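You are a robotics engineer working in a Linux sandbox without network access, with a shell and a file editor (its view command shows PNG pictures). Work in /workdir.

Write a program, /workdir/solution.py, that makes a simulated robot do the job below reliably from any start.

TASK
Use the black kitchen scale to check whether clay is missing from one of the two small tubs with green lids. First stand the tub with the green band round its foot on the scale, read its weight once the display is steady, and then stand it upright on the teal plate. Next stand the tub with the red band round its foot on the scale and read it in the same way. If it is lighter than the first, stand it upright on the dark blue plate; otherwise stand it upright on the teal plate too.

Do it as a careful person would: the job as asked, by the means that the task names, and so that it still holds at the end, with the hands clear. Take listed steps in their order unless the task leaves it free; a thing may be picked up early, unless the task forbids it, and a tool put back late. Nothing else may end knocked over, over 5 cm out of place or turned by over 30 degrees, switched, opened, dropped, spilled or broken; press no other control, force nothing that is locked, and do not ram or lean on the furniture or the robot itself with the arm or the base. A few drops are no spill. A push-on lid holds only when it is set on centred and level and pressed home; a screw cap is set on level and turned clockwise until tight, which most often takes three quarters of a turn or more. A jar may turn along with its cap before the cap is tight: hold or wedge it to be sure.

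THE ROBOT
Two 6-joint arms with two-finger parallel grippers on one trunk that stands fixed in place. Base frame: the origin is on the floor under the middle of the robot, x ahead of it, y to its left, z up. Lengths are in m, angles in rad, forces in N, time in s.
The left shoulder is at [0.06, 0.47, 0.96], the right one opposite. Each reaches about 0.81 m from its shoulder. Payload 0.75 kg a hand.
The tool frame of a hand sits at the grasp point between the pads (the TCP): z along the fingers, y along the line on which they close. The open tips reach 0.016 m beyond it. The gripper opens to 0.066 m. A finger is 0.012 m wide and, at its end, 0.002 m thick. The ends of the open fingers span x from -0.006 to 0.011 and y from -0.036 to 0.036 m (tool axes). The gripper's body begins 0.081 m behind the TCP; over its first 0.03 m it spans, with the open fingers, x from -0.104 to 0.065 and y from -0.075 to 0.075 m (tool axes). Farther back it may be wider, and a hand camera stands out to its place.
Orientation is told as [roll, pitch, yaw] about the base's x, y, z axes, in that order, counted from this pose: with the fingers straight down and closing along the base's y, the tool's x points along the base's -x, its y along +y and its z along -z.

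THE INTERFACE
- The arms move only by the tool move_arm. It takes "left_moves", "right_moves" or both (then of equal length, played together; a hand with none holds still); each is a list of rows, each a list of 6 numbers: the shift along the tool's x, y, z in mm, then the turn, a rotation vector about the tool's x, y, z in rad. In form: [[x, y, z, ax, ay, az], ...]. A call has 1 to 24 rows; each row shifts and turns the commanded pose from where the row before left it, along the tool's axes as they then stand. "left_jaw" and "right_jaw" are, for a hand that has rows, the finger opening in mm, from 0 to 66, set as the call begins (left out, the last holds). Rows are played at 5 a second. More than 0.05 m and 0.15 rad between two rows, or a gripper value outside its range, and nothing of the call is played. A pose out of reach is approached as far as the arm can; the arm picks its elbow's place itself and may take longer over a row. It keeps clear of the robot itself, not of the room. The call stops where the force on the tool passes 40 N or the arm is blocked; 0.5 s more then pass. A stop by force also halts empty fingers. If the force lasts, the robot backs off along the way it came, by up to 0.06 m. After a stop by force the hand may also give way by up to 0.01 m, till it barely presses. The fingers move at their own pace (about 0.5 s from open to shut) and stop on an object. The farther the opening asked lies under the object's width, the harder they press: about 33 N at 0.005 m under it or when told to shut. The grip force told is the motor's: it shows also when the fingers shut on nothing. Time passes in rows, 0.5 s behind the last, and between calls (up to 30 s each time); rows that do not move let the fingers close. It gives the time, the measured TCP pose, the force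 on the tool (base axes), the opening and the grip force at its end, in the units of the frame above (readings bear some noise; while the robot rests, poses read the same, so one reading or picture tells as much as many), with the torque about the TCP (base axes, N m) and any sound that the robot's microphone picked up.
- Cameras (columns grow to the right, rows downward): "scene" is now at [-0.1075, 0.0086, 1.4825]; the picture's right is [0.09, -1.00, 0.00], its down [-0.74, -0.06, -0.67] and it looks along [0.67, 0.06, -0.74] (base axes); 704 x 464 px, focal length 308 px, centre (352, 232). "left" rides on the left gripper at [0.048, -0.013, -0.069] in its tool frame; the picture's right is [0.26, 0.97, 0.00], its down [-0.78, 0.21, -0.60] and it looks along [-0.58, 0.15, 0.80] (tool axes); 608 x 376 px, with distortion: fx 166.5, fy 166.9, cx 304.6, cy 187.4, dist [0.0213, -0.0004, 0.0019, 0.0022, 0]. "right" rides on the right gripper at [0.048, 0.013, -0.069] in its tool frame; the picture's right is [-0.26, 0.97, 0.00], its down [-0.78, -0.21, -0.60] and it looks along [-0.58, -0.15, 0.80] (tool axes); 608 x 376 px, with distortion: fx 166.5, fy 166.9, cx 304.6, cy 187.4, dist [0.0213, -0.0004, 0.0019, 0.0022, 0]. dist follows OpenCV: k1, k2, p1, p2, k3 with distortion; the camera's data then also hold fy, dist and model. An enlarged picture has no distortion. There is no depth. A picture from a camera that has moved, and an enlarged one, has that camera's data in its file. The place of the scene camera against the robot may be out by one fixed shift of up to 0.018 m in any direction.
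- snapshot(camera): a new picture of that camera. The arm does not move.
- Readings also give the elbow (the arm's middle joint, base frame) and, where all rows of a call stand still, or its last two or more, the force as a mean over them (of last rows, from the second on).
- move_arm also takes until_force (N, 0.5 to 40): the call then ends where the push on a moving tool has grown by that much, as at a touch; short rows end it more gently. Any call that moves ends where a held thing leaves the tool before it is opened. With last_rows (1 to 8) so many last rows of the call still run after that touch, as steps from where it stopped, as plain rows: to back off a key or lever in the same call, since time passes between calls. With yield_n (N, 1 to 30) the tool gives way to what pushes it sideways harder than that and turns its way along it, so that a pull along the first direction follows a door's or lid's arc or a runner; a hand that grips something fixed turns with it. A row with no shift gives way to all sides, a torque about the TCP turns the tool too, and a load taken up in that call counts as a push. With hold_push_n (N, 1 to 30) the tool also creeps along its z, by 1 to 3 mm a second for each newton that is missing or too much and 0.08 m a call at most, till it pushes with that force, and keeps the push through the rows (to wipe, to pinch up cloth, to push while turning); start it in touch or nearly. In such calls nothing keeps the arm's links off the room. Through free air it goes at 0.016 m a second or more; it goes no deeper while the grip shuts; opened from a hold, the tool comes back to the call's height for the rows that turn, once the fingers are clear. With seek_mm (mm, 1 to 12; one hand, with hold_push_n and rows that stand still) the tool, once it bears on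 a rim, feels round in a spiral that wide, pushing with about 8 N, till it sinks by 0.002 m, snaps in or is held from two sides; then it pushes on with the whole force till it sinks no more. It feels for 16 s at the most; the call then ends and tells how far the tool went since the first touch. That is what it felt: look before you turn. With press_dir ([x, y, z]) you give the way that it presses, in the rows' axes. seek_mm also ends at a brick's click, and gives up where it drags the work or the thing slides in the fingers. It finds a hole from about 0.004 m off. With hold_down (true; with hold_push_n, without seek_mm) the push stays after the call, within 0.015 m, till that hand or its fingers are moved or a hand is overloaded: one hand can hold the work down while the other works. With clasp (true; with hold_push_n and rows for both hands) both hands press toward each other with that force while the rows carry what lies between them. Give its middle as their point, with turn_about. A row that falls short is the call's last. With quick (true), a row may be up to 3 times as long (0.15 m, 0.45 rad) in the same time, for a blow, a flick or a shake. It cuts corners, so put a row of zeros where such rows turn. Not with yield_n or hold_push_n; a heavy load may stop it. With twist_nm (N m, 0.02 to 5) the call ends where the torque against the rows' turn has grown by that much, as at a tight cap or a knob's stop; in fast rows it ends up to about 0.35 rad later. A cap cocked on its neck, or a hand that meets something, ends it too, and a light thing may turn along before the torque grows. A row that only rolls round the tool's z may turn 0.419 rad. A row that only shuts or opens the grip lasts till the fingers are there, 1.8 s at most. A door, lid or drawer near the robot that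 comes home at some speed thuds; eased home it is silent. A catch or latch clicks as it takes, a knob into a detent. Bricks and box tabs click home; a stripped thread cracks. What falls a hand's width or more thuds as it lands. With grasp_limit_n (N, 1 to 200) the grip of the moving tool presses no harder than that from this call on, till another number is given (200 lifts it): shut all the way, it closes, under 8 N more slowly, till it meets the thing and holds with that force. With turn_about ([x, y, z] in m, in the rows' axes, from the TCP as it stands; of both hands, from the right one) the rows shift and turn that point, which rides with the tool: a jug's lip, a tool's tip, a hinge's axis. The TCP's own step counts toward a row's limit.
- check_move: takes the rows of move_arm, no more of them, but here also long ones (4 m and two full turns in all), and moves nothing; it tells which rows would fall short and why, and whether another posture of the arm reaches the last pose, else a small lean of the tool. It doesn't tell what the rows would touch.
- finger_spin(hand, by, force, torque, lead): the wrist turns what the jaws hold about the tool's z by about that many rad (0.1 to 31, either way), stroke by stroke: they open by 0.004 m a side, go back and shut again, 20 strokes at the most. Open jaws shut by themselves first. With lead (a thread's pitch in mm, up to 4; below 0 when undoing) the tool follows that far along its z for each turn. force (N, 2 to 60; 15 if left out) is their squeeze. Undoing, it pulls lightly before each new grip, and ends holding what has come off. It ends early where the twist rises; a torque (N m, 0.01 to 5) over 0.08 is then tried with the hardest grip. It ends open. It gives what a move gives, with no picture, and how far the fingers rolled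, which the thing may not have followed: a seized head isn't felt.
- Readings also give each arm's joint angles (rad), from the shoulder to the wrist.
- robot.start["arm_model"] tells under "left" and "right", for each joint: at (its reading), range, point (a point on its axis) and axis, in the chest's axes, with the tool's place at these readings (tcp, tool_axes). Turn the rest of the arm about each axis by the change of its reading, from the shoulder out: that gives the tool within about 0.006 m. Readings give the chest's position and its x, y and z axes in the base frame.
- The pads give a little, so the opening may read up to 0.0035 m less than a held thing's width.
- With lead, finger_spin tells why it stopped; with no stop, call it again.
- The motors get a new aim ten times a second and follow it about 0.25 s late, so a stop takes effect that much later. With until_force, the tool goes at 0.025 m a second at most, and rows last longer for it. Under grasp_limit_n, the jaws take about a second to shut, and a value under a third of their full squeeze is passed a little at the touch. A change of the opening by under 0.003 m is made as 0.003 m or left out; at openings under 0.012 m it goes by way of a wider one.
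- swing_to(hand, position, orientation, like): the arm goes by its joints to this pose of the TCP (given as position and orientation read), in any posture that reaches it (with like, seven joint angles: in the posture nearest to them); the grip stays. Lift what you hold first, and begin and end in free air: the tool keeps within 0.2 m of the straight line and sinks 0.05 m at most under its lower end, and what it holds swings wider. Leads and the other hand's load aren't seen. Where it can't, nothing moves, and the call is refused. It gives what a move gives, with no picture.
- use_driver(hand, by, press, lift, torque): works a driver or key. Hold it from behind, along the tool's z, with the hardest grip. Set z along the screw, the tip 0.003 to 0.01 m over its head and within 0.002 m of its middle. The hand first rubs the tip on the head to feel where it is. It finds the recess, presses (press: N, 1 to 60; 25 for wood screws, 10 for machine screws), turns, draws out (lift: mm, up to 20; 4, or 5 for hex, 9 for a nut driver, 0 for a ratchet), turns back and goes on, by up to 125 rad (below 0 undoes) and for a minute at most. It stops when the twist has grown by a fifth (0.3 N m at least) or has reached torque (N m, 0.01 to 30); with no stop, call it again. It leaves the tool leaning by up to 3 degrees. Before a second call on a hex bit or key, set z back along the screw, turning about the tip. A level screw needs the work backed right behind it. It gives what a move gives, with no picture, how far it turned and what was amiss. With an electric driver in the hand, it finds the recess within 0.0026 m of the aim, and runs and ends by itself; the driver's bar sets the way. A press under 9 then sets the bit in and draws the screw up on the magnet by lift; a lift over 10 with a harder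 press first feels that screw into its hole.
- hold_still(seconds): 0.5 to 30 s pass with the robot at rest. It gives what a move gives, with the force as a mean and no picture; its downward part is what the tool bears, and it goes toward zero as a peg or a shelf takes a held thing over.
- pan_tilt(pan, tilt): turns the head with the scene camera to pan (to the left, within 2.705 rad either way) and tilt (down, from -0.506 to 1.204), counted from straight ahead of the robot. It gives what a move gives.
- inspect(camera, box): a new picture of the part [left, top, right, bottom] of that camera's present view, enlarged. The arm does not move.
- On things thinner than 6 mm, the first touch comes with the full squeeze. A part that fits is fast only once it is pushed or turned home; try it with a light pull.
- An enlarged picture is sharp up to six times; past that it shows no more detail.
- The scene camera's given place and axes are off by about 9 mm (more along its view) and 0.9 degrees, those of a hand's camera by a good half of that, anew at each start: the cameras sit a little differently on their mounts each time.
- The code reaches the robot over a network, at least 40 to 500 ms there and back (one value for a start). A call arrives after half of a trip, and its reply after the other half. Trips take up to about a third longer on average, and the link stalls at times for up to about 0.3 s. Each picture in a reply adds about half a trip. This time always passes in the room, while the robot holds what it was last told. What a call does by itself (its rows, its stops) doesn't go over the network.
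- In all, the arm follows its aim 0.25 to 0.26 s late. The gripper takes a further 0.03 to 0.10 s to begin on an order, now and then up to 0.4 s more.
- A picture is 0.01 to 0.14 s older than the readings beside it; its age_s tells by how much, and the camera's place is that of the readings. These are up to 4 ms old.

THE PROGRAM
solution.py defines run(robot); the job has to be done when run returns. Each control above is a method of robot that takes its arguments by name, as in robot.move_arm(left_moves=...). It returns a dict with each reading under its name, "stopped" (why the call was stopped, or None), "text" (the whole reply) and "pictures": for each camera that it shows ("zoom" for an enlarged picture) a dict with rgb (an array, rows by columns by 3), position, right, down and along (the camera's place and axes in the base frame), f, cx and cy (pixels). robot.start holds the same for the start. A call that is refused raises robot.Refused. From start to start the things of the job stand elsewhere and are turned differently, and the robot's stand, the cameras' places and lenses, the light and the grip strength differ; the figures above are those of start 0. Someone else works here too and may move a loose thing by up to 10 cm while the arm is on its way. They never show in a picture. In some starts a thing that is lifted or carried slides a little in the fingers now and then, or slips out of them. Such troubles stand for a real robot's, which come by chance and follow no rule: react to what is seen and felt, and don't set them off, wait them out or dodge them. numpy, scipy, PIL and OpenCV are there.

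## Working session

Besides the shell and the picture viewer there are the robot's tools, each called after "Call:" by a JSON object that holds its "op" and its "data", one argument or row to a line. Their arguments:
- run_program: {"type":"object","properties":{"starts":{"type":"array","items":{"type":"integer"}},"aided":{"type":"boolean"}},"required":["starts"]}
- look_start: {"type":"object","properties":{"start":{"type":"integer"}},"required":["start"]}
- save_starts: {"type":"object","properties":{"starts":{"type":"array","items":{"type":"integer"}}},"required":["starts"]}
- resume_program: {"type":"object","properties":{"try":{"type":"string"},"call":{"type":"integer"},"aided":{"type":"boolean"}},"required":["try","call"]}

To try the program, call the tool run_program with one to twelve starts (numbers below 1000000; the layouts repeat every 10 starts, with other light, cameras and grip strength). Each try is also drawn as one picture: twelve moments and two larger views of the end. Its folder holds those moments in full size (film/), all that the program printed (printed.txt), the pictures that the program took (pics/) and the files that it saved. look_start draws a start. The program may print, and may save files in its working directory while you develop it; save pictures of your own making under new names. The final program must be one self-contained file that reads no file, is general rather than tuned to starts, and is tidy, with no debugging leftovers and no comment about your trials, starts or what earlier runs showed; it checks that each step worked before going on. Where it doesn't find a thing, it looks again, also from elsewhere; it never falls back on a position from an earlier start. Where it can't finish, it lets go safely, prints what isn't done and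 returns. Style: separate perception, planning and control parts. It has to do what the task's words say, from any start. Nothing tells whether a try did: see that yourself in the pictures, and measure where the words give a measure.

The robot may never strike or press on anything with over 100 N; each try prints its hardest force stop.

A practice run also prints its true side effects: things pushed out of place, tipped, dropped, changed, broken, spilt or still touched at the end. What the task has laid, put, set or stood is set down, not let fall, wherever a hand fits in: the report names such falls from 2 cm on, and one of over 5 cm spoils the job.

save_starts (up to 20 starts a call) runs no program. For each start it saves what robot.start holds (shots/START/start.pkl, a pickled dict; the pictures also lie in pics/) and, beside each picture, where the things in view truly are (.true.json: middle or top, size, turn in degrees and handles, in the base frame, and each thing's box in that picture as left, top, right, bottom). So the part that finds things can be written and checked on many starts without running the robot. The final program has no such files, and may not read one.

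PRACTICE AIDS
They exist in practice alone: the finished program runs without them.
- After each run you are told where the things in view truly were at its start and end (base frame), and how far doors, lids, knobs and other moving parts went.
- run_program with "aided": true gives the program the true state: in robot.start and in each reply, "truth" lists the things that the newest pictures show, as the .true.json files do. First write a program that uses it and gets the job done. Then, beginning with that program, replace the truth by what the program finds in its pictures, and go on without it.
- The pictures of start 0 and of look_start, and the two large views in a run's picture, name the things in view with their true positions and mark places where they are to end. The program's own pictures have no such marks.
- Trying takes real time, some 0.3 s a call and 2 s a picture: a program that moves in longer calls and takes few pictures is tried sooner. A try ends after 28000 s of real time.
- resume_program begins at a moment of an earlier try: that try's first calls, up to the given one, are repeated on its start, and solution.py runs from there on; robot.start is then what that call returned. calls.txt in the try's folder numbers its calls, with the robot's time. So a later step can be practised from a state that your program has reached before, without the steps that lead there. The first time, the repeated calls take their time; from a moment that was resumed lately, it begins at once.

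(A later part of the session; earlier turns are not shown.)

```bash
cd /workdir && cat solution.py | sed -n 1,420p
```

```text
"""Weigh two tubs of clay on a kitchen scale and stand them on the plates that their weights call for.

Perception fits the outlines of the known things to pictures, planning picks an arm and its
poses, and control moves the arms and checks every step.  Lengths are in m, angles in rad.
"""
from collections import namedtuple
from contextlib import suppress

import cv2
import numpy as np
from scipy.ndimage import find_objects, label, map_coordinates
from scipy.optimize import least_squares
from scipy.spatial.transform import Rotation

UP = np.array([0.0, 0.0, 1.0])


def turn(vector):
    """The matrix of a rotation vector."""
    return Rotation.from_rotvec(vector).as_matrix()


def unit(vector):
    return vector / np.linalg.norm(vector)


def heading(yaw):
    return np.array([np.cos(yaw), np.sin(yaw), 0.0])


def level_distance(a, b):
    return float(np.hypot(a[0] - b[0], a[1] - b[1]))


def arc(radius, height, start=0.0, end=2 * np.pi, count=49):
    angles = np.linspace(start, end, count)
    return np.column_stack([radius * np.cos(angles), radius * np.sin(angles), np.full(count, height)])


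def grid(centre, reach, step):
    """Points that fill a box; reach is its half size along x, y and z."""
    axes = [c + step * np.arange(-round(r / step), round(r / step) + 1) for c, r in zip(centre, reach)]
    return np.stack(np.meshgrid(*axes), -1).reshape(-1, 3)


# ======================================================================================
# Perception
# ======================================================================================

# The things' shapes, each from the middle of its foot.
LID_RADIUS, LID_HEIGHT = 0.0311, 0.056
LID_RINGS = ((LID_RADIUS, 0.0521), (LID_RADIUS, 0.0596))  # radius, height
BAND_RADIUS, BAND_HEIGHT = 0.0257, 0.011
BAND_RINGS = ((0.0255, 0.0060), (0.0259, 0.0163))
PLATE_RADIUS, PLATE_RIM, PLATE_FLOOR = 0.09, 0.018, 0.005
SCALE_HALF, SCALE_CORNER, SCALE_TOP = np.array([0.085, 0.11]), 0.016, 0.018
PAN_MIDDLE = np.array([0.0, 0.018, SCALE_TOP])  # the scale's x runs along the display's text
DISPLAY_MIDDLE, DISPLAY_HALF = np.array([0.0, -0.0867, SCALE_TOP]), np.array([0.0301, 0.0122])
FINGER_OUTLINE = np.array([[14.7, 47.2, -14], [8.05, 35.5, 16], [8.0, 33.5, 16], [-1.9, 33.5, 16],
                           [-13.2, 36.4, -18]]) / 1000  # of an open finger, in tool axes

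WORK_AREA_MIDDLE, WORK_AREA_REACH = np.array([0.47, 0.0, 0.9]), (0.27, 0.7, 0)  # a counter of usual height

# Ranges of hue (degrees), saturation and value.
COLOURS = {
    "green": ((68, 150), (0.16, 1), (0.10, 1)),
    "red": ((-25, 19), (0.45, 1), (0.15, 1)),
    "teal": ((155, 197), (0.25, 1), (0.15, 1)),
    "blue": ((200, 245), (0.28, 1), (0.15, 1)),
    "wood": ((18, 55), (0.28, 1), (0.25, 1)),
    "pale": ((0, 360), (0, 0.28), (0.45, 1)),
    "black": ((0, 360), (0, 0.45), (0, 0.42)),
}
# The display's signs: 12 rows of 8 cells, from 0 (blank) to 9 (ink).
GLYPHS = {
    "0": "036886302797787259611695694004877830038778300387783003877830038769400486596116952787797203688620",
    "1": "026873004899830066578300213783000037830000378300003783000037830000378300003783005678976568888886",
    "2": "136886413898898468621696342004870000169600015873001688300269730016962000587211117987777678888886",
    "3": "036887413898898468511696231004860001378400378841002688620001158633100387785115875897788514788741",
    "4": "000278510015995100278851015758510374485116613850373038507732586279989997444469740000385000003740",
    "5": "488888845875555258410000584111006877874169878984453116960000038722100387784116964888898314788630",
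    "6": "025787411698888348721574684000007843552079888983796226967840038768400387586115872797788402688741",
    "7": "788888876777789700001585000038720001684100048620002784000048720001695100027840000388300003772000",
    "8": "136887413886688458511596684105963873378414888841378557736840048678300387784004874886688414788741",
    "9": "136886204897797269512685783004877830048769622697389888970366548701000486474127844887896114788520",
    "g": "158864774885579768511587783113877830138778311387686226973898778702553387243104864885478414788741",
}
# For each colour, a measure that falls at the edge of a thing of that colour.
EDGE_MEASURES = {
    "green": lambda r, g, b: 2 * np.minimum(g - 0.7 * r - 0.3 * b, g - b) / (1 + g),
    "red": lambda r, g, b: r - g,
    "teal": lambda r, g, b: np.minimum(g, b) - r,
    "blue": lambda r, g, b: b - r,
    "pale": lambda r, g, b: g,
    "black": lambda r, g, b: b - r,
    "finger": lambda r, g, b: -np.maximum(r, np.maximum(g, b)),
}


class Pose(namedtuple("Pose", "position axes")):
    """A place and the matrix whose columns are the axes there."""

    def to_outer(self, points):
        return self.position + points @ self.axes.T

    def to_inner(self, points):
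        return (points - self.position) @ self.axes

    def carry(self, inner):
        """The outer pose of a pose that is given in this one's axes."""
        return Pose(self.to_outer(inner.position), self.axes @ inner.axes)

    def inverse(self):
        return Pose(-self.position @ self.axes, self.axes.T)

    def nudged(self, change):
        return Pose(self.position + change[:3], turn(change[3:]) @ self.axes)


def camera_pose(picture):
    return Pose(np.array(picture["position"], float),
                np.column_stack([picture["right"], picture["down"], picture["along"]]).astype(float))


class View:
    """A picture with its camera."""

    def __init__(self, picture, camera=None):
        self.camera = camera or camera_pose(picture)
        self.focal = np.array([picture["f"], picture.get("fy") or picture["f"]], float)
        self.centre = np.array([picture["cx"], picture["cy"]], float) - 0.5
        self.distortion = np.zeros(5) if picture.get("dist") is None else np.array(picture["dist"], float)
        self.rgb = cv2.GaussianBlur(np.asarray(picture["rgb"], np.float32)[..., :3] / 255, (0, 0), 0.7)
        self.size = np.array(self.rgb.shape[1::-1])
        self.hsv = cv2.cvtColor(self.rgb, cv2.COLOR_RGB2HSV)
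        self.masks = {}

    def project(self, points):
        local = self.camera.to_inner(points)
        depth = np.maximum(local[..., 2], 1e-3)
        x, y = np.clip(local[..., 0] / depth, -4, 4), np.clip(local[..., 1] / depth, -4, 4)
        k1, k2, p1, p2, k3 = self.distortion[:5]
        rr = x * x + y * y
        gain = 1 + rr * (k1 + rr * (k2 + rr * k3))
        bent = np.stack([x * gain + 2 * p1 * x * y + p2 * (rr + 2 * x * x),
                         y * gain + 2 * p2 * x * y + p1 * (rr + 2 * y * y)], -1)
        return self.centre + self.focal * bent

    def mask(self, colour):
        if colour not in self.masks:
            (hue_low, hue_high), saturations, values = COLOURS[colour]
            hue, saturation, value = np.moveaxis(self.hsv, 2, 0)
            inside = (((hue - hue_low) % 360 <= hue_high - hue_low) & (saturation >= saturations[0])
                      & (saturation <= saturations[1]) & (value >= values[0]) & (value <= values[1]))
            self.masks[colour] = inside.astype(np.float32)
        return self.masks[colour]

    def measure(self, colour):
        return EDGE_MEASURES[colour](*np.moveaxis(self.rgb, 2, 0))

    def shows(self, colour, points):
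        """How much of that colour there is at each point, from 0 to 1."""
        return sample(self.mask(colour), self.project(points))


def sample(image, pixels, outside=0.0):
    return map_coordinates(image, [pixels[..., 1], pixels[..., 0]], order=1, cval=outside)


def best_match(view, places, yaws, probes):
    """The upright pose at which the probes (colour, weight, points) score highest, and that score."""
    cos, sin = np.cos(yaws)[:, None], np.sin(yaws)[:, None]
    scores = np.zeros(len(places))
    for colour, weight, points in probes:
        x, y, z = points.T
        turned = np.stack([cos * x - sin * y, sin * x + cos * y, np.zeros_like(cos) + z], -1)
        scores += weight * view.shows(colour, places[:, None] + turned).mean(1)
    if not len(scores):
        return None, 0.0
    best = np.argmax(scores)
    return Pose(places[best], turn(UP * yaws[best])), scores[best]


def spread_along(view, pose, line, count):
    """Points spread evenly along an outline as the view shows it, and the outward normals there."""
    pixels = view.project(pose.to_outer(line))
    steps = np.diff(pixels, axis=0)
    lengths = np.linalg.norm(steps, axis=1) + 1e-9
    ends = np.concatenate([[0], np.cumsum(lengths)])
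    marks = (np.arange(count) + 0.5) / count * ends[-1]
    index = np.searchsorted(ends, marks) - 1
    points = line[index] + ((marks - ends[index]) / lengths[index])[:, None] * np.diff(line, axis=0)[index]
    sense = np.sign(cv2.contourArea(pixels.astype(np.float32), oriented=True))
    return points, sense * (steps / lengths[:, None])[index][:, ::-1] * [1, -1]


def snap_to_edges(measure, pixels, normals, reach):
    """Where the measure falls most steeply along each normal, and by how much it falls there."""
    offsets = np.arange(-reach - 1.5, reach + 1.51, 0.5)
    profiles = sample(measure, pixels[:, None] + offsets[:, None] * normals[:, None], np.nan)
    falls = np.nan_to_num(profiles[:, :-4] - profiles[:, 4:])
    best = 1 + np.argmax(falls[:, 1:-1], axis=1)
    before, peak, after = (falls[np.arange(len(best)), best + shift] for shift in (-1, 0, 1))
    fraction = np.clip(0.5 * (before - after) / np.minimum(before - 2 * peak + after, -1e-9), -1, 1)
    return pixels + (offsets[best + 2] + 0.5 * fraction)[:, None] * normals, peak


def fit_outlines(view, outlines, start, leeway, reach):
    """Move a pose until the thing's outlines lie on the picture's edges.

    outlines(view, pose) lists (colour, line) pairs, leeway tells how far each of the pose's six
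    numbers is likely to be out, and reach how many pixels off the edges may lie at first.
    Gives the pose and, for each outline, the share of it that has an edge under it.
    """
    change = np.zeros(6)
    measures = {colour: view.measure(colour) for colour, _ in outlines(view, start)}
    for span in (reach, reach, max(reach / 2, 3), 3, 2):
        pose, found = start.nudged(change), []
        for colour, line in outlines(view, pose):
            points, normals = spread_along(view, pose, line, 60)
            edges, fall = snap_to_edges(measures[colour], view.project(pose.to_outer(points)), normals, span)
            weights = np.clip((fall - 0.012) / 0.025, 0, 1)
            found.append((points, normals, edges, weights))
        points, normals, edges, weights = map(np.concatenate, zip(*found))

        def misses(trial):
            return ((view.project(start.nudged(trial).to_outer(points)) - edges) * normals).sum(1)

        change = least_squares(lambda trial: np.concatenate([weights * misses(trial) / (0.25 * span), trial / leeway]),
                               change, loss="cauchy", x_scale=leeway, max_nfev=15).x
    on_edge = (weights > 0.5) & (np.abs(misses(change)) < 1.3)
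    return start.nudged(change), on_edge.reshape(len(found), -1).mean(1)


def silhouette(view, pose, points):
    """The closed line through those points of a convex body that make its outline."""
    hull = cv2.convexHull(view.project(pose.to_outer(points)).astype(np.float32), returnPoints=False).ravel()
    return points[np.append(hull, hull[0])]


def pixels_per_metre(view, point):
    return view.focal[0] / max(view.camera.to_inner(point)[2], 0.05)


def calibrate_hand_camera(pictures, mount):
    """The camera's true pose on the hand, from pictures of the open fingers.

    The fingers stay dark in all the pictures while the background changes.  Gives None if they don't show.
    """
    view = View(dict(pictures[0], rgb=np.max([picture["rgb"] for picture in pictures], axis=0)), mount)
    lines = [FINGER_OUTLINE, FINGER_OUTLINE * [1, -1, 1]]
    hand = Pose(np.zeros(3), np.eye(3))
    points, normals = map(np.concatenate, zip(*(spread_along(view, hand, line, 30) for line in lines)))
    shifts = grid(np.zeros(3), (0.018, 0.012, 0.021), 0.0015)
    pixels, darkness = view.project(points + shifts[:, None]), view.measure("finger")
    contrast = sample(darkness, pixels - 3 * normals) - sample(darkness, pixels + 3 * normals)
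    start = Pose(shifts[np.argmax(np.clip(contrast, -0.1, 0.15).mean(1))], np.eye(3))
    fingers, support = fit_outlines(view, lambda *_: [("finger", line) for line in lines], start,
                                    np.array([0.01] * 3 + [0.015] * 3), 5)
    return fingers.inverse().carry(mount) if support.min() > 0.7 else None


def lid_of(tub):
    return tub.to_outer(UP * LID_HEIGHT)


def spot_tub(view, band, places):
    """The rough pose of the upright tub with that band, among the given places of its foot."""
    places = places[view.shows("green", places + UP * LID_HEIGHT) > 0.3]
    toward = view.camera.position - places
    lid = np.vstack([arc(LID_RADIUS, LID_HEIGHT, -1, 1, 5), [[0, y, LID_HEIGHT] for y in (-0.024, 0, 0.024)]])
    body = arc(0.027, 0.03, -0.8, 0.8, 3)
    probes = [("green", 1, lid), (band, 1, arc(BAND_RADIUS, BAND_HEIGHT, -1, 1, 5)),
              ("pale", 0.3, body), ("green", -0.7, body),
              ("green", -0.5, np.array([[0, -0.039, LID_HEIGHT], [0, 0.039, LID_HEIGHT], [-0.035, 0, 0.067]])),
              (band, -0.5, np.array([[0, -0.034, BAND_HEIGHT], [0, 0.034, BAND_HEIGHT], [0.027, 0, -0.002]]))]
    pose, score = best_match(view, places, np.arctan2(toward[:, 1], toward[:, 0]), probes)
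    return pose if score > 0.7 else None


def near_side(view, pose, radius, height, share=1.0):
    """The part of a ring round a tub that faces the camera."""
    eye = pose.to_inner(view.camera.position)
    middle, half = np.arctan2(eye[1], eye[0]), share * np.arccos(min(radius / np.hypot(eye[0], eye[1]), 0.9))
    return arc(radius, height, middle - half, middle + half, 15)


def fit_tub_outlines(view, band, start, tilt_leeway):
    """The pose at which a tub's lid and band fit best, and how well each of the two fits."""
    def outlines(view, pose):
        eye = unit(pose.to_inner(view.camera.position) - UP * LID_HEIGHT)
        if eye[2] > 0.5:
            lid = silhouette(view, pose, np.vstack([arc(*ring) for ring in LID_RINGS]))
        else:  # seen from low down the lid's top mirrors the room, so its edge is left out
            lower, upper = (near_side(view, pose, *ring) for ring in LID_RINGS)
            lid = np.vstack([upper[:1], lower, upper[-1:]])
        lower, upper = (near_side(view, pose, *ring) for ring in BAND_RINGS)
        return [("green", lid), (band, np.vstack([lower, upper[::-1], lower[:1]]))]

    return fit_outlines(view, outlines, start, np.array([0.012] * 3 + [tilt_leeway] * 3),
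                        max(0.007 * pixels_per_metre(view, start.position), 3))


def band_contrast(view, band, pose):
    """How much more of that colour a tub has at its band than at the bare wall above it."""
    rings = (pose.to_outer(near_side(view, pose, BAND_RADIUS, height, 0.7)) for height in (BAND_HEIGHT, 0.023))
    at_band, at_wall = (np.median(sample(view.measure(band), view.project(ring))) for ring in rings)
    return at_band - at_wall


def fit_tub(view, band, start, tilt_leeway):
    """The exact pose of a tub that is about at start, or None."""
    pose, support = fit_tub_outlines(view, band, start, tilt_leeway)
    if support.min() > 0.2 and support.mean() > 0.45 and band_contrast(view, band, pose) > 0.04:
        return pose
    return None


def track_tub(view, band, last, hinge):
    """The pose of a held tub, which may have slid down and turned about the hinge since its last one; or None."""
    found, best = None, 0.45
    for drop, angle in ((0, 0), (0.011, 0), (0.011, -0.35), (0.011, 0.35)):
        axes = turn(hinge * angle) @ last.axes
        start = Pose(lid_of(last) - UP * drop - axes[:, 2] * LID_HEIGHT, axes)
        pose, support = fit_tub_outlines(view, band, start, 0.1)
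        if support.mean() > best:
            found, best = pose, support.mean()
        if best > 0.75:
            break
    return found


def spot_plate(view, colour, places):
    """The rough pose of the plate of that colour, among the given places of its foot."""
    rim = arc(0.08, PLATE_RIM, count=25)[1:]
    places = places[view.shows(colour, places[:, None] + rim[::4]).sum(1) > 1.5]
    probes = [(colour, 0.7, rim), (colour, 0.3, arc(0.045, PLATE_FLOOR, count=9)[1:]),
              (colour, -1.5, arc(0.1, PLATE_RIM, count=25)[1:])]
    pose, score = best_match(view, places, np.zeros(len(places)), probes)
    return pose if score > 0.3 else None


def fit_plate(view, colour, start):
    leeway = np.array([0.02, 0.02, 0.02, 0.005, 0.005, 0.005])
    pose, support = fit_outlines(view, lambda *_: [(colour, arc(PLATE_RADIUS, PLATE_RIM, count=73))], start, leeway,
                                 max(0.008 * pixels_per_metre(view, start.position), 3))
    return pose if support[0] > 0.3 else None


def rectangle(middle, half):
    return middle + np.array([[-1, -1, 0], [1, -1, 0], [1, 1, 0], [-1, 1, 0], [-1, -1, 0]]) * np.append(half, 0)


def frame(middle, half, count):
    """So many points along each side of a rectangle, away from its corners."""
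    corners = rectangle(middle, half)
    return np.vstack([np.linspace(a, b, count + 2)[1:-1] for a, b in zip(corners[:-1], corners[1:])])


def scale_border(margin, height):
    """Points along the scale's rounded border, that far outside it."""
    corners = rectangle(np.zeros(3), SCALE_HALF - SCALE_CORNER)[:4]
    return np.vstack([corner + arc(SCALE_CORNER + margin, height, (k + 2) * np.pi / 2, (k + 3) * np.pi / 2, 6)
                      for k, corner in enumerate(corners)])


def spot_scale(view, places, yaws):
    """The rough pose of the scale, among the given places of its foot and the given turns."""
    middle = arc(0.055, SCALE_TOP, count=7)[1:]
    places = places[view.shows("black", places[:, None] + middle).sum(1) > 3.5]
    places = places[view.shows("wood", places[:, None] + middle).sum(1) < 1]
    inside, outside = (frame(UP * SCALE_TOP / 2, SCALE_HALF + margin, 5) for margin in (-0.012, 0.018))
    display = DISPLAY_MIDDLE + np.array([[x, 0, 0] for x in np.linspace(-0.024, 0.024, 5)])
    probes = [("black", 1, inside), ("wood", -1, inside), ("wood", 1, outside), ("pale", 0.5, display)]
    pose, score = best_match(view, np.repeat(places, len(yaws), axis=0), np.tile(yaws, len(places)), probes)
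    return pose if score > 1.1 else None


def fit_scale(view, start):
    def outlines(view, pose):
        body = np.vstack([scale_border(-0.002, SCALE_TOP), scale_border(0, 0.014), scale_border(0, 0.004)])
        return [("black", silhouette(view, pose, body)), ("pale", rectangle(DISPLAY_MIDDLE, DISPLAY_HALF))]

    pose, support = fit_outlines(view, outlines, start, np.array([0.02, 0.02, 0.002, 0.005, 0.005, 0.2]),
                                 max(0.008 * pixels_per_metre(view, start.position), 3))
    return pose if support.max() > 0.3 else None


def yaw_of(pose):
    return np.arctan2(pose.axes[1, 0], pose.axes[0, 0])


def lean_of(pose):
    return np.arccos(np.clip(pose.axes[2, 2], -1, 1))


def display_ink(view, scale):
    """The scale's display as seen from straight ahead, from 0 (blank) to 1 (ink); or None."""
    probes = [(colour, 1, frame(DISPLAY_MIDDLE, DISPLAY_HALF + margin, 4))
              for colour, margin in (("pale", -0.002), ("black", 0.002))]
    places, yaws = grid(scale.position, (0.02, 0.02, 0), 0.002), yaw_of(scale) + np.linspace(-0.1, 0.1, 3)
    rough, _ = best_match(view, np.repeat(places, len(yaws), axis=0), np.tile(yaws, len(places)), probes)
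    pose, support = fit_outlines(view, lambda *_: [("pale", rectangle(DISPLAY_MIDDLE, DISPLAY_HALF))], rough,
                                 np.array([0.01, 0.01, 0.01, 0.02, 0.02, 0.1]), 6)
    if support[0] < 0.7:
        return None
    half = DISPLAY_HALF - 0.001
    x, y = np.meshgrid(np.linspace(-half[0], half[0], 232), np.linspace(half[1], -half[1], 90))
    grey = sample(view.rgb[..., 1], view.project(pose.to_outer(DISPLAY_MIDDLE + np.stack([x, y, 0 * x], -1))))
    darkest, blank = np.percentile(grey, [1, 75])
    return np.clip((blank - grey) / max(blank - darkest, 0.1), 0, 1)


def cut_glyphs(ink):
    """The signs on a display from left to right, each shrunk to 12 rows of 8 cells."""
    boxes = [box for box in find_objects(label(ink > 0.55)[0]) if ink[box].sum() > 60]
    glyphs = []
    for box in sorted(boxes, key=lambda box: box[1].start):
        height, width = ink[box].shape
        for part in np.array_split(ink[box], max(1, round(width / (0.75 * height))), axis=1):
```

View /workdir/runs/016_start101/film.png

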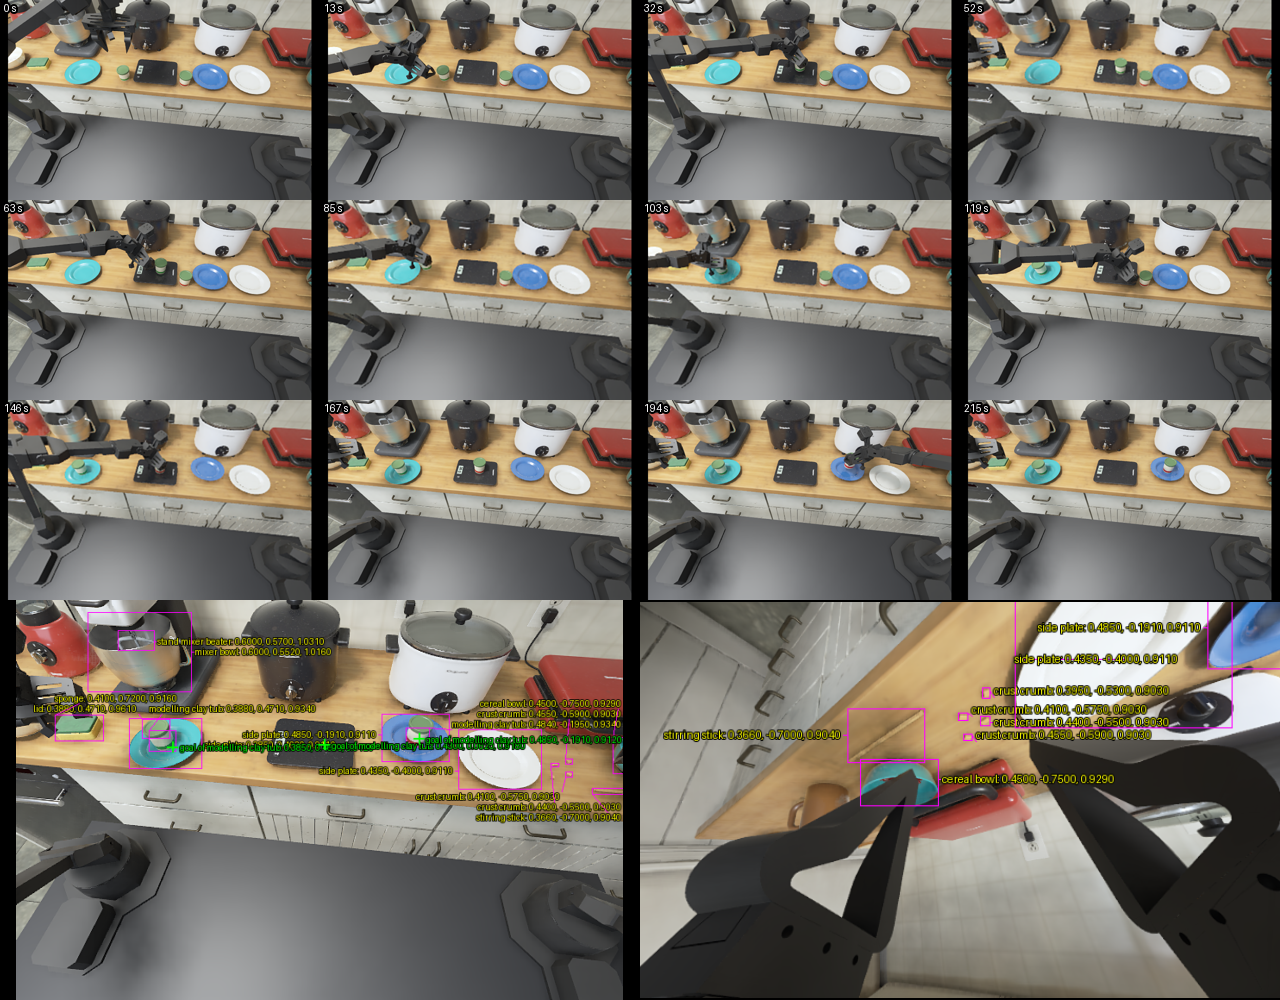

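```bash
cd /workdir && sed -n 420,980p solution.py
```

```text
        for part in np.array_split(ink[box], max(1, round(width / (0.75 * height))), axis=1):
            glyphs.append(cv2.resize(part, (8, 12), interpolation=cv2.INTER_AREA).ravel())
    return glyphs


def read_grams(view, scale):
    """The number on the scale's display, or None unless it clearly shows digits and a g."""
    ink = display_ink(view, scale)
    text = ""
    for glyph in [] if ink is None else cut_glyphs(ink):
        likeness, sign = max((np.corrcoef(glyph, [int(cell) for cell in cells])[0, 1], sign)
                             for sign, cells in GLYPHS.items())
        text += sign if likeness > 0.85 else "?"
    return int(text[:-1]) if text.endswith("g") and text[:-1].isdigit() else None


class Lookout:
    """Finds things with the scene camera: roughly in the whole view, then exactly in an enlarged one."""

    def __init__(self, link):
        self.link = link
        self.view = None
        self.counter_height = WORK_AREA_MIDDLE[2]

    def refresh(self):
        self.view = View(self.link.picture("scene"))

    def enlarged(self, point, radius):
        share = np.clip(2 * radius * pixels_per_metre(self.view, point) / self.view.size[1], 1 / 6, 1)
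        half = share * self.view.size / 2
        middle = np.clip(self.view.project(point), half, self.view.size - half)
        return View(self.link.enlarged("scene", np.round([*(middle - half), *(middle + half)])))

    def places(self, step, near=None):
        """Places on the counter: round a thing's last pose, or else all over the work area."""
        middle, reach = (WORK_AREA_MIDDLE, WORK_AREA_REACH) if near is None else (near.position, (0.13, 0.13, 0))
        return grid([middle[0], middle[1], self.counter_height], reach, step)

    def plate(self, colour, near=None):
        rough = spot_plate(self.view, colour, self.places(0.005, near))
        return rough and fit_plate(self.enlarged(rough.position, 0.125), colour, rough)

    def scale(self, near=None):
        yaws = np.linspace(-np.pi, np.pi, 48) if near is None else yaw_of(near) + np.linspace(-0.7, 0.7, 15)
        rough = spot_scale(self.view, self.places(0.008, near), yaws)
        return rough and fit_scale(self.view, rough)

    def tub(self, band):
        """The tub with that band, if it stands on the counter, on a plate or on the scale."""
        places = np.vstack([self.places(0.004) + UP * rise for rise in (0, SCALE_TOP / 2, SCALE_TOP)])
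        for _ in range(4):  # the band shows well only when enlarged, so every lid is tried
            lid = spot_tub(self.view, band, places)
            if lid is None:
                break
            view = self.enlarged(lid.to_outer(UP * 0.03), 0.075)
            rough = spot_tub(view, band, grid(lid.position, (0.03, 0.03, 0.01), 0.0025))
            tub = rough and fit_tub(view, band, rough, 0.04)
            if tub is not None:
                return tub
            places = places[np.linalg.norm((places - lid.position)[:, :2], axis=1) > 0.045]
        return None

    def grams(self, scale):
        return read_grams(self.enlarged(scale.to_outer(DISPLAY_MIDDLE), 0.04), scale)


# ======================================================================================
# Planning
# ======================================================================================

SHOULDERS = {"left": np.array([0.06, 0.47, 0.96]), "right": np.array([0.06, -0.47, 0.96])}
FINGERS_DOWN = np.diag([-1.0, 1.0, -1.0])
HAND_LENGTH = 0.2  # from the wrist to the grasp point
EASY_REACH, FULL_REACH = 0.555, 0.59  # from the shoulder to the wrist
# Tilts of the fingers, forward from straight down, each with the stretch up to which it is chosen.
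TILTS = ((0.63, EASY_REACH), (0.70, EASY_REACH), (0.77, EASY_REACH), (0.84, FULL_REACH), (0.91, FULL_REACH),
         (0.98, FULL_REACH))
TILT_LIMITS = (0.3, 0.98)  # for righting a tub that has turned in the fingers
LID_IN_HAND = np.array([-0.001, 0.0, -0.014])  # the fingers gape widest behind their tips
# The hand's stops on its way to a grip, by how far behind and above it they lie.  The near ones come
# with the error that is allowed there along the tool's axes.
STAND_OFF, FIRST_STOP = (0.11, 0.11), (0.085, 0.055)
APPROACH = (((0.045, 0.015), (0.012, 0.005, 0.012)),
            ((0.022, 0.004), (0.008, 0.002, 0.008)),
            ((0.010, 0.000), (0.006, 0.002, 0.007)),
            ((0.000, 0.000), (0.0035, 0.002, 0.005)))
CARRY_HEIGHT = 0.038  # of a tub's foot over the counter: clear of rims, yet low
TUB_SPACING = 0.069  # between two tubs on one plate


def hand_axes(yaw, tilt):
    return Rotation.from_euler("ZY", [yaw, -tilt]).as_matrix() @ FINGERS_DOWN


def bearing(side, point):
    """The direction from a shoulder to a point."""
    offset = point - SHOULDERS[side]
    return np.arctan2(offset[1], offset[0])


def rest_pose(side, tilt=0.6, height=1.08):
    """A pose out of the scene camera's way."""
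    yaw = 0.3 * np.sign(SHOULDERS[side][1])
    return Pose(np.append((SHOULDERS[side] + 0.24 * heading(yaw))[:2], height), hand_axes(yaw, tilt))


def grip_pose(lid, yaw, tilt, behind=0.0, above=0.0):
    """The hand's pose when it holds a lid that is at the given point, or is still short of it."""
    axes = hand_axes(yaw, tilt)
    return Pose(lid - axes @ LID_IN_HAND - behind * heading(yaw) + above * UP, axes)


def stretch(side, foot, tilt):
    """How far from the shoulder the wrist is when the hand carries a tub over that place."""
    hand = grip_pose(foot + UP * (LID_HEIGHT + 0.025), bearing(side, foot), tilt)
    return np.linalg.norm(hand.to_outer(-HAND_LENGTH * UP) - SHOULDERS[side])


def plan_carry(source, target):
    """The arm and the least tilt with which both places are in reach, or None."""
    for tilt, limit in TILTS:
        need, side = min((max(stretch(side, source, tilt), stretch(side, target, tilt)), side) for side in SHOULDERS)
        if need <= limit:
            return side, tilt
    return None


def reachable_tilt(side, foot, wanted):
    """The tilt nearest to the wanted one with which the hand can set a tub on that place."""
    tilts = np.linspace(*TILT_LIMITS, 30)
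    tilts = [tilt for tilt in tilts[:-1] if stretch(side, foot, tilt) <= FULL_REACH] + [tilts[-1]]
    return min(tilts, key=lambda tilt: abs(tilt - wanted))


def route(side, source, target, neighbour):
    """The places by which a tub is carried.  It comes up from behind a tub that stands in its way."""
    closest = min(np.linspace(source, target, 40), key=lambda place: level_distance(place, neighbour))
    if level_distance(closest, neighbour) > TUB_SPACING + 0.02:
        return [target]
    back = -heading(bearing(side, neighbour))
    return [closest + (0.11 - (closest - neighbour) @ back) * back, target]


def waypoints(start, end, leg):
    """Evenly spaced places on the straight way from start to end, that far apart at most."""
    return np.linspace(start, end, 1 + int(np.ceil(max(np.linalg.norm(end - start) / leg, 1))))[1:]


def rows_between(start, goal, step):
    """Rows that lead straight from one pose to another, in steps of that length at most."""
    shift = goal.position - start.position
    spin = Rotation.from_matrix(start.axes.T @ goal.axes).as_rotvec()
    if np.linalg.norm(spin) < 0.02:
        spin = np.zeros(3)
    count = int(np.ceil(max(np.linalg.norm(shift) / step, np.linalg.norm(spin) / min(4 * step, 0.12), 1)))
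    return [[*map(float, 1000 * shift @ start.axes @ turn(spin * k / count) / count), *map(float, spin / count)]
            for k in range(count)]


# ======================================================================================
# Control
# ======================================================================================

OPEN_JAW = 66  # mm
GRIP_FORCE, SETTING_FORCE = 15, 2  # N
STILL = [0.0] * 6
ATTEMPTS = 8


class Setback(Exception):
    """A step didn't work; it may be tried again after a fresh look."""


class Stuck(Exception):
    """The job can't be finished."""


class Link:
    """The robot's controls and its newest readings."""

    def __init__(self, robot):
        self.robot = robot
        self.readings = robot.start

    def move(self, **orders):
        try:
            self.readings = self.robot.move_arm(**orders)
        except self.robot.Refused as refusal:
            raise Setback(f"a move was refused ({refusal})") from refusal
        if self.readings["stopped"]:
            raise Setback(f"a move was stopped ({self.readings['stopped']})")

    def wait(self, seconds):
        self.readings = self.robot.hold_still(seconds=seconds)

    def turn_head(self, pan, tilt):
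        self.readings = self.robot.pan_tilt(pan=pan, tilt=tilt)

    def picture(self, camera):
        return self.robot.snapshot(camera=camera)["pictures"][camera]

    def enlarged(self, camera, box):
        return self.robot.inspect(camera=camera, box=[int(edge) for edge in box])["pictures"]["zoom"]


class Arm:
    """One arm with its gripper and hand camera."""

    def __init__(self, link, side):
        self.link, self.side = link, side
        self.first_picture = link.robot.start["pictures"].get(side) or link.picture(side)
        self.mount = self.pose.inverse().carry(camera_pose(self.first_picture))
        self.landmarks = []  # places by the scene camera, each with what this arm's own measure adds to it
        self.band = None  # of the held tub
        self.held = self.gripped = None  # its pose in tool axes: now, and as it was picked up

    def reading(self, name):
        return self.link.readings[f"{self.side}_{name}"]

    @property
    def pose(self):
        axes = Rotation.from_euler("xyz", self.reading("orientation")).as_matrix() @ FINGERS_DOWN
        return Pose(np.array(self.reading("position"), float), axes)

    def from_scene(self, point):
        """A place that the scene camera gave, as this arm measures it."""
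        if not self.landmarks:
            return point
        return point + min(reversed(self.landmarks), key=lambda mark: round(level_distance(mark[0], point), 1))[1]

    def play(self, rows, jaw=None, **limits):
        grip = {} if jaw is None else {f"{self.side}_jaw": jaw}
        for first in range(0, len(rows), 24):
            self.link.move(**{f"{self.side}_moves": rows[first:first + 24]}, **grip, **limits)

    def go(self, goal, step=0.03, within=None):
        """Move to a pose.  The soft joints leave a lag, which is made up until it is within the given length."""
        for _ in range(1 if within is None else 4):
            self.play(rows_between(self.pose, goal, step))
            if within is None or np.linalg.norm(goal.position - self.pose.position) < within:
                break

    def shift(self, offset, step=0.015):
        self.go(Pose(self.pose.position + offset, self.pose.axes), step)

    def view(self):
        return View(self.link.picture(self.side), self.pose.carry(self.mount))

    def calibrate(self):
        """Find how the camera truly sits on the hand, from the open fingers against changing backgrounds."""
        pictures = [self.first_picture]
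        for tilt, height in ((0.0, 1.12), (0.6, 1.08), (1.2, 1.18), (0.3, 1.15)):
            self.play(rows_between(self.pose, rest_pose(self.side, tilt, height), 0.04), jaw=OPEN_JAW)
            pictures.append(self.link.picture(self.side))
            found = len(pictures) > 2 and calibrate_hand_camera(pictures, self.mount)
            if found:
                self.mount = found
                return
        raise Stuck(f"the {self.side} camera doesn't show the fingers")

    def sight_tub(self, band, foot, reach):
        """The pose of the tub whose foot is expected within reach of that place, by the hand camera."""
        view = self.view()
        rough = spot_tub(view, band, grid(foot, (reach, reach, reach), max(reach / 10, 0.002)))
        tub = rough and fit_tub(view, band, rough, 0.1)
        if tub is None or np.abs(lid_of(tub) - UP * LID_HEIGHT - foot).max() > reach:
            raise Setback(f"the {band}-banded tub isn't where it was")
        return tub

    def draw_near(self, seen, tilt):
        """Bring the hand to its first stop, well clear of a tub that the scene camera has seen at that place."""
        lid = self.from_scene(seen) + UP * LID_HEIGHT
        self.go(grip_pose(lid, bearing(self.side, lid), tilt, *STAND_OFF), 0.04)
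        self.go(grip_pose(lid, bearing(self.side, lid), tilt, *FIRST_STOP), 0.012)

    def close_in(self, band, foot, tilt):
        """Bring the open fingers round a tub's lid, looking at every stop.  Gives the tub's pose."""
        lid = lid_of(self.sight_tub(band, foot, 0.05))
        yaw = bearing(self.side, lid)
        for stop, allowed in APPROACH:
            for attempt in range(6):
                goal = grip_pose(lid, yaw, tilt, *stop)
                share = 1 if attempt < 2 else 0.6  # whole corrections can swing to and fro
                self.go(Pose(goal.position * share + self.pose.position * (1 - share), goal.axes), 0.012)
                tub = self.sight_tub(band, lid - UP * LID_HEIGHT, 0.016)
                lid = lid_of(tub)
                miss = self.pose.to_inner(grip_pose(lid, yaw, tilt, *stop).position)
                if np.all(np.abs(miss) < np.multiply(allowed, 1 + 0.1 * attempt)):
                    break
            else:
                raise Setback("the hand doesn't line up with the tub")
        return tub

    def pick(self, band, seen, tilt):
        """Grip the tub whose foot the scene camera has seen at that place."""
        tub = self.close_in(band, self.from_scene(seen), tilt)
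        self.landmarks.append((seen, lid_of(tub) - UP * LID_HEIGHT - seen))
        self.band = band
        self.held = self.gripped = self.pose.inverse().carry(tub)
        self.play([STILL] * 5, jaw=0, grasp_limit_n=GRIP_FORCE)
        self.check_hold()

    def grips(self):
        return self.held is not None and 0.053 < self.reading("finger_gap") < 0.0635

    def check_hold(self):
        """Feel that the tub is still in the fingers, and look how it sits there now."""
        if not self.grips():
            raise Setback("the tub isn't in the fingers")
        view = self.view()
        tub = track_tub(view, self.band, self.pose.carry(self.held), self.pose.axes[:, 1])
        if tub is not None:
            self.held = self.pose.inverse().carry(tub)

    def turn_in_hand(self):
        """By how much the hand's tilt has to grow for the held tub to be as upright as it stood."""
        now, before = (np.arctan2(-pose.axes[0, 2], -pose.axes[2, 2]) for pose in (self.held, self.gripped))
        return now - before

    def foot(self):
        return self.pose.to_outer(self.held.position)

    def bring_foot(self, foot, tilt, within=None):
        """Move the held tub's foot to a place.  Short legs keep it level and show if it slides."""
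        places = waypoints(self.foot(), foot, 0.035)
        for leg, place in enumerate(places, 1):
            axes = hand_axes(bearing(self.side, place), tilt)
            self.go(Pose(place - axes @ self.held.position, axes), 0.012, within if leg == len(places) else None)
            self.check_hold()

    def lower(self, surface):
        """Lower the held tub until it stands on a surface that is about at the given height."""
        down = [float(part) for part in -UP @ self.pose.axes]
        for attempt in range(8):
            before = self.foot()[2]
            self.play([STILL] * 14, hold_push_n=SETTING_FORCE, press_dir=down)
            if attempt and before - self.foot()[2] < 0.0015:
                self.shift(0.008 * UP)  # takes the push off, but is too little to lift the tub
                if self.foot()[2] - surface < 0.022:
                    return
                break
        raise Setback("the tub doesn't come to rest where it should")

    def open(self):
        self.band = self.held = None
        self.play([STILL] * 3, jaw=OPEN_JAW)

    def let_go(self):
        """Open the fingers and draw back level, so that they clear the lid."""
        start = self.pose
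        self.open()
        back = 0.008 * UP - 0.055 * heading(bearing(self.side, start.position))
        for place in waypoints(start.position + 0.003 * UP, start.position + back, 0.012):
            self.go(Pose(place, start.axes), 0.006)

    def back_out(self):
        """Open the fingers and rise straight up, since a tub may be anywhere near them."""
        self.open()
        self.shift(0.06 * UP, 0.01)

    def rest(self):
        """Rise clear of the things on the counter and leave the scene camera's view."""
        rest = rest_pose(self.side)
        if level_distance(self.pose.position, rest.position) > 0.03:
            rise = max(rest.position[2] - 0.02 - self.pose.position[2], 0)
            self.shift(rise * UP - 0.03 * heading(bearing(self.side, self.pose.position)), 0.03)
        self.go(rest, 0.04)


class Job:
    """The steps of the job, each checked and repeated if need be."""

    HEAD_TURNS = ((0.0, 0.85), (0.35, 0.8), (-0.35, 0.8), (0.0, 0.65), (0.0, 0.85))

    def __init__(self, robot):
        self.link = Link(robot)
        self.lookout = Lookout(self.link)
        self.arms = {side: Arm(self.link, side) for side in SHOULDERS}
        self.stands = {}  # the last seen poses of the scale and the plates
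        self.tubs = {}  # the last seen places of the tubs' feet
        self.to_do = ["weighing the green-banded tub", "standing it on the teal plate",
                      "weighing the red-banded tub", "standing it on its plate", "the last check"]

    def search(self, name, find):
        """Find a thing in the newest picture, or else with the head turned other ways."""
        found = find()
        for head_turn in self.HEAD_TURNS:
            if found is not None:
                break
            self.link.turn_head(*head_turn)
            self.lookout.refresh()
            found = find()
        if found is None:
            raise Stuck(f"the {name} can't be found")
        return found

    def see_stand(self, name, near=None):
        pose = self.lookout.scale(near) if name == "scale" else self.lookout.plate(name, near)
        if pose is not None:
            self.stands[name] = pose
        return pose

    def find_stand(self, name):
        return self.search(name if name == "scale" else f"{name} plate", lambda: self.see_stand(name))

    def find_tub(self, band):
        tub = self.search(f"{band}-banded tub", lambda: self.lookout.tub(band))
        self.tubs[band] = tub.position
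        return tub

    def spot_on(self, name, aside=0.0):
        """Where a tub's foot belongs on the scale or on a plate."""
        if name == "scale":
            return self.stands[name].to_outer(PAN_MIDDLE)
        return self.stands[name].position + UP * PLATE_FLOOR + aside

    def prepare(self):
        """Calibrate the hand cameras, and learn the counter's height and where the second tub stands."""
        for arm in self.arms.values():
            arm.calibrate()
        self.lookout.refresh()
        self.lookout.counter_height = np.mean([self.find_stand(name).position[2] for name in ("teal", "blue")])
        self.find_tub("red")

    def hover(self, arm, tilt, spot):
        """Bring the held tub over a place that the scene camera gave."""
        place = arm.from_scene(np.append(spot[:2], self.lookout.counter_height + CARRY_HEIGHT))
        place[2] += BAND_RADIUS * abs(np.sin(arm.turn_in_hand()))
        neighbour = arm.from_scene(self.tubs["red" if arm.band == "green" else "green"])
        for stop in route(arm.side, arm.foot(), place, neighbour):
            arm.bring_foot(stop, tilt)

    def carry(self, arm, tilt, band, name, aside):
        """Carry a tub to the scale or a plate, and set it down once that is seen to be under it."""
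        source = self.tubs[band]
        arm.draw_near(source, tilt)
        self.lookout.refresh()
        tub = self.lookout.tub(band)
        if tub is not None and level_distance(tub.position, source) > 0.012:
            raise Setback(f"the {band}-banded tub has been moved")
        arm.pick(band, source, tilt)
        arm.bring_foot(arm.foot() + UP * (self.lookout.counter_height + CARRY_HEIGHT - source[2]), tilt, 0.005)
        for _ in range(4):
            spot = self.spot_on(name, aside)
            self.hover(arm, tilt, spot)
            self.lookout.refresh()
            if self.see_stand(name, self.stands[name]) is None:
                raise Setback("the place for the tub is out of sight")
            if level_distance(self.spot_on(name, aside), spot) < 0.012:
                return self.set_down(arm, tilt, spot)
            if stretch(arm.side, self.spot_on(name), tilt) > FULL_REACH:
                break
        raise Setback("the place for the tub has moved away")

    @staticmethod
    def set_down(arm, tilt, spot):
        """Right the held tub if it has turned in the fingers, stand it on that place and let go."""
        if abs(arm.turn_in_hand()) > 0.08:
            tilt = reachable_tilt(arm.side, spot, tilt + arm.turn_in_hand())
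            arm.bring_foot(arm.foot(), tilt)
        spot = arm.from_scene(spot)
        arm.bring_foot(spot + 0.015 * UP, tilt, 0.005)
        arm.lower(spot[2])
        arm.let_go()

    def recover(self, arm, tilt, source):
        """After a setback: put a tub that is still held back where it was, and let go."""
        self.link.wait(0.5)
        for _ in range(2):
            try:
                if not arm.grips():
                    return arm.back_out()
                self.hover(arm, tilt, source)
                return self.set_down(arm, tilt, source)
            except Setback as setback:
                print(f"While putting the tub back, {setback}.")
        raise Stuck("the tub can't be put back")

    def stand(self, band, name, aside=0.0, within=0.025):
        """See to it that a tub stands upright on the scale or on a plate, that far aside of its middle."""
        for attempt in range(ATTEMPTS + 1):
            self.lookout.refresh()
            tub = self.find_tub(band)
            self.find_stand(name)
            spot = self.spot_on(name, aside)
            if level_distance(tub.position, spot) < within and lean_of(tub) < 0.15:
                return
            plan = plan_carry(tub.position, spot)
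            if plan is None or attempt == ATTEMPTS:
                raise Stuck(f"the {band}-banded tub " + ("doesn't get to its place" if plan else "is out of reach"))
            arm, tilt = self.arms[plan[0]], plan[1]
            try:
                self.carry(arm, tilt, band, name, aside)
            except Setback as setback:
                print(f"Looking again, because {setback}.")
                self.recover(arm, tilt, tub.position)
            arm.rest()

    def weigh(self, band):
        """Stand a tub on the scale and read the display once it has shown the same three times running."""
        for _ in range(3):
            self.stand(band, "scale")
            readings = []
            for _ in range(8):
                self.link.wait(1.0)
                readings.append(self.lookout.grams(self.stands["scale"]))
                if readings[-1] and readings[-3:] == [readings[-1]] * 3:
                    print(f"The {band}-banded tub weighs {readings[-1]} g.")
                    return readings[-1]
        raise Stuck("the display shows no steady weight")

    def share_teal_plate(self):
        """Move the first tub to the far side of its plate, and stand the second one in front of it."""
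        plate = self.spot_on("teal")
        side = min(SHOULDERS, key=lambda side: level_distance(SHOULDERS[side], plate))
        away = TUB_SPACING * heading(bearing(side, plate))
        self.stand("green", "teal", away / 2, 0.009)
        self.stand("red", "teal", (self.tubs["green"] - self.spot_on("teal")) * [1, 1, 0] - away, 0.015)

    def do(self):
        """Take the steps in their order, striking each off the list once it is seen to be done."""
        self.prepare()
        first = self.weigh("green")
        self.to_do.pop(0)
        self.stand("green", "teal")
        self.to_do.pop(0)
        second = self.weigh("red")
        self.to_do.pop(0)
        plate = "blue" if second < first else "teal"
        if plate == "blue":
            self.stand("red", plate)
        else:
            self.share_teal_plate()
        self.to_do.pop(0)
        self.stand("green", "teal", within=0.05)
        print(f"Done: the green-banded tub stands on the teal plate, and the red-banded one on the {plate} plate.")

    def give_up(self):
        """Set down what is still held, right where it is, and draw the hands back."""
        for arm in self.arms.values():
            with suppress(Setback):
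                if arm.grips():
                    arm.lower(arm.foot()[2])
            with suppress(Setback):
                arm.back_out()
                arm.rest()


def run(robot):
    job = Job(robot)
    try:
        job.do()
    except (Stuck, Setback, robot.Refused) as trouble:
        job.give_up()
        print(f"Stopped, because {trouble}. Not done: {'; '.join(job.to_do)}.")
```

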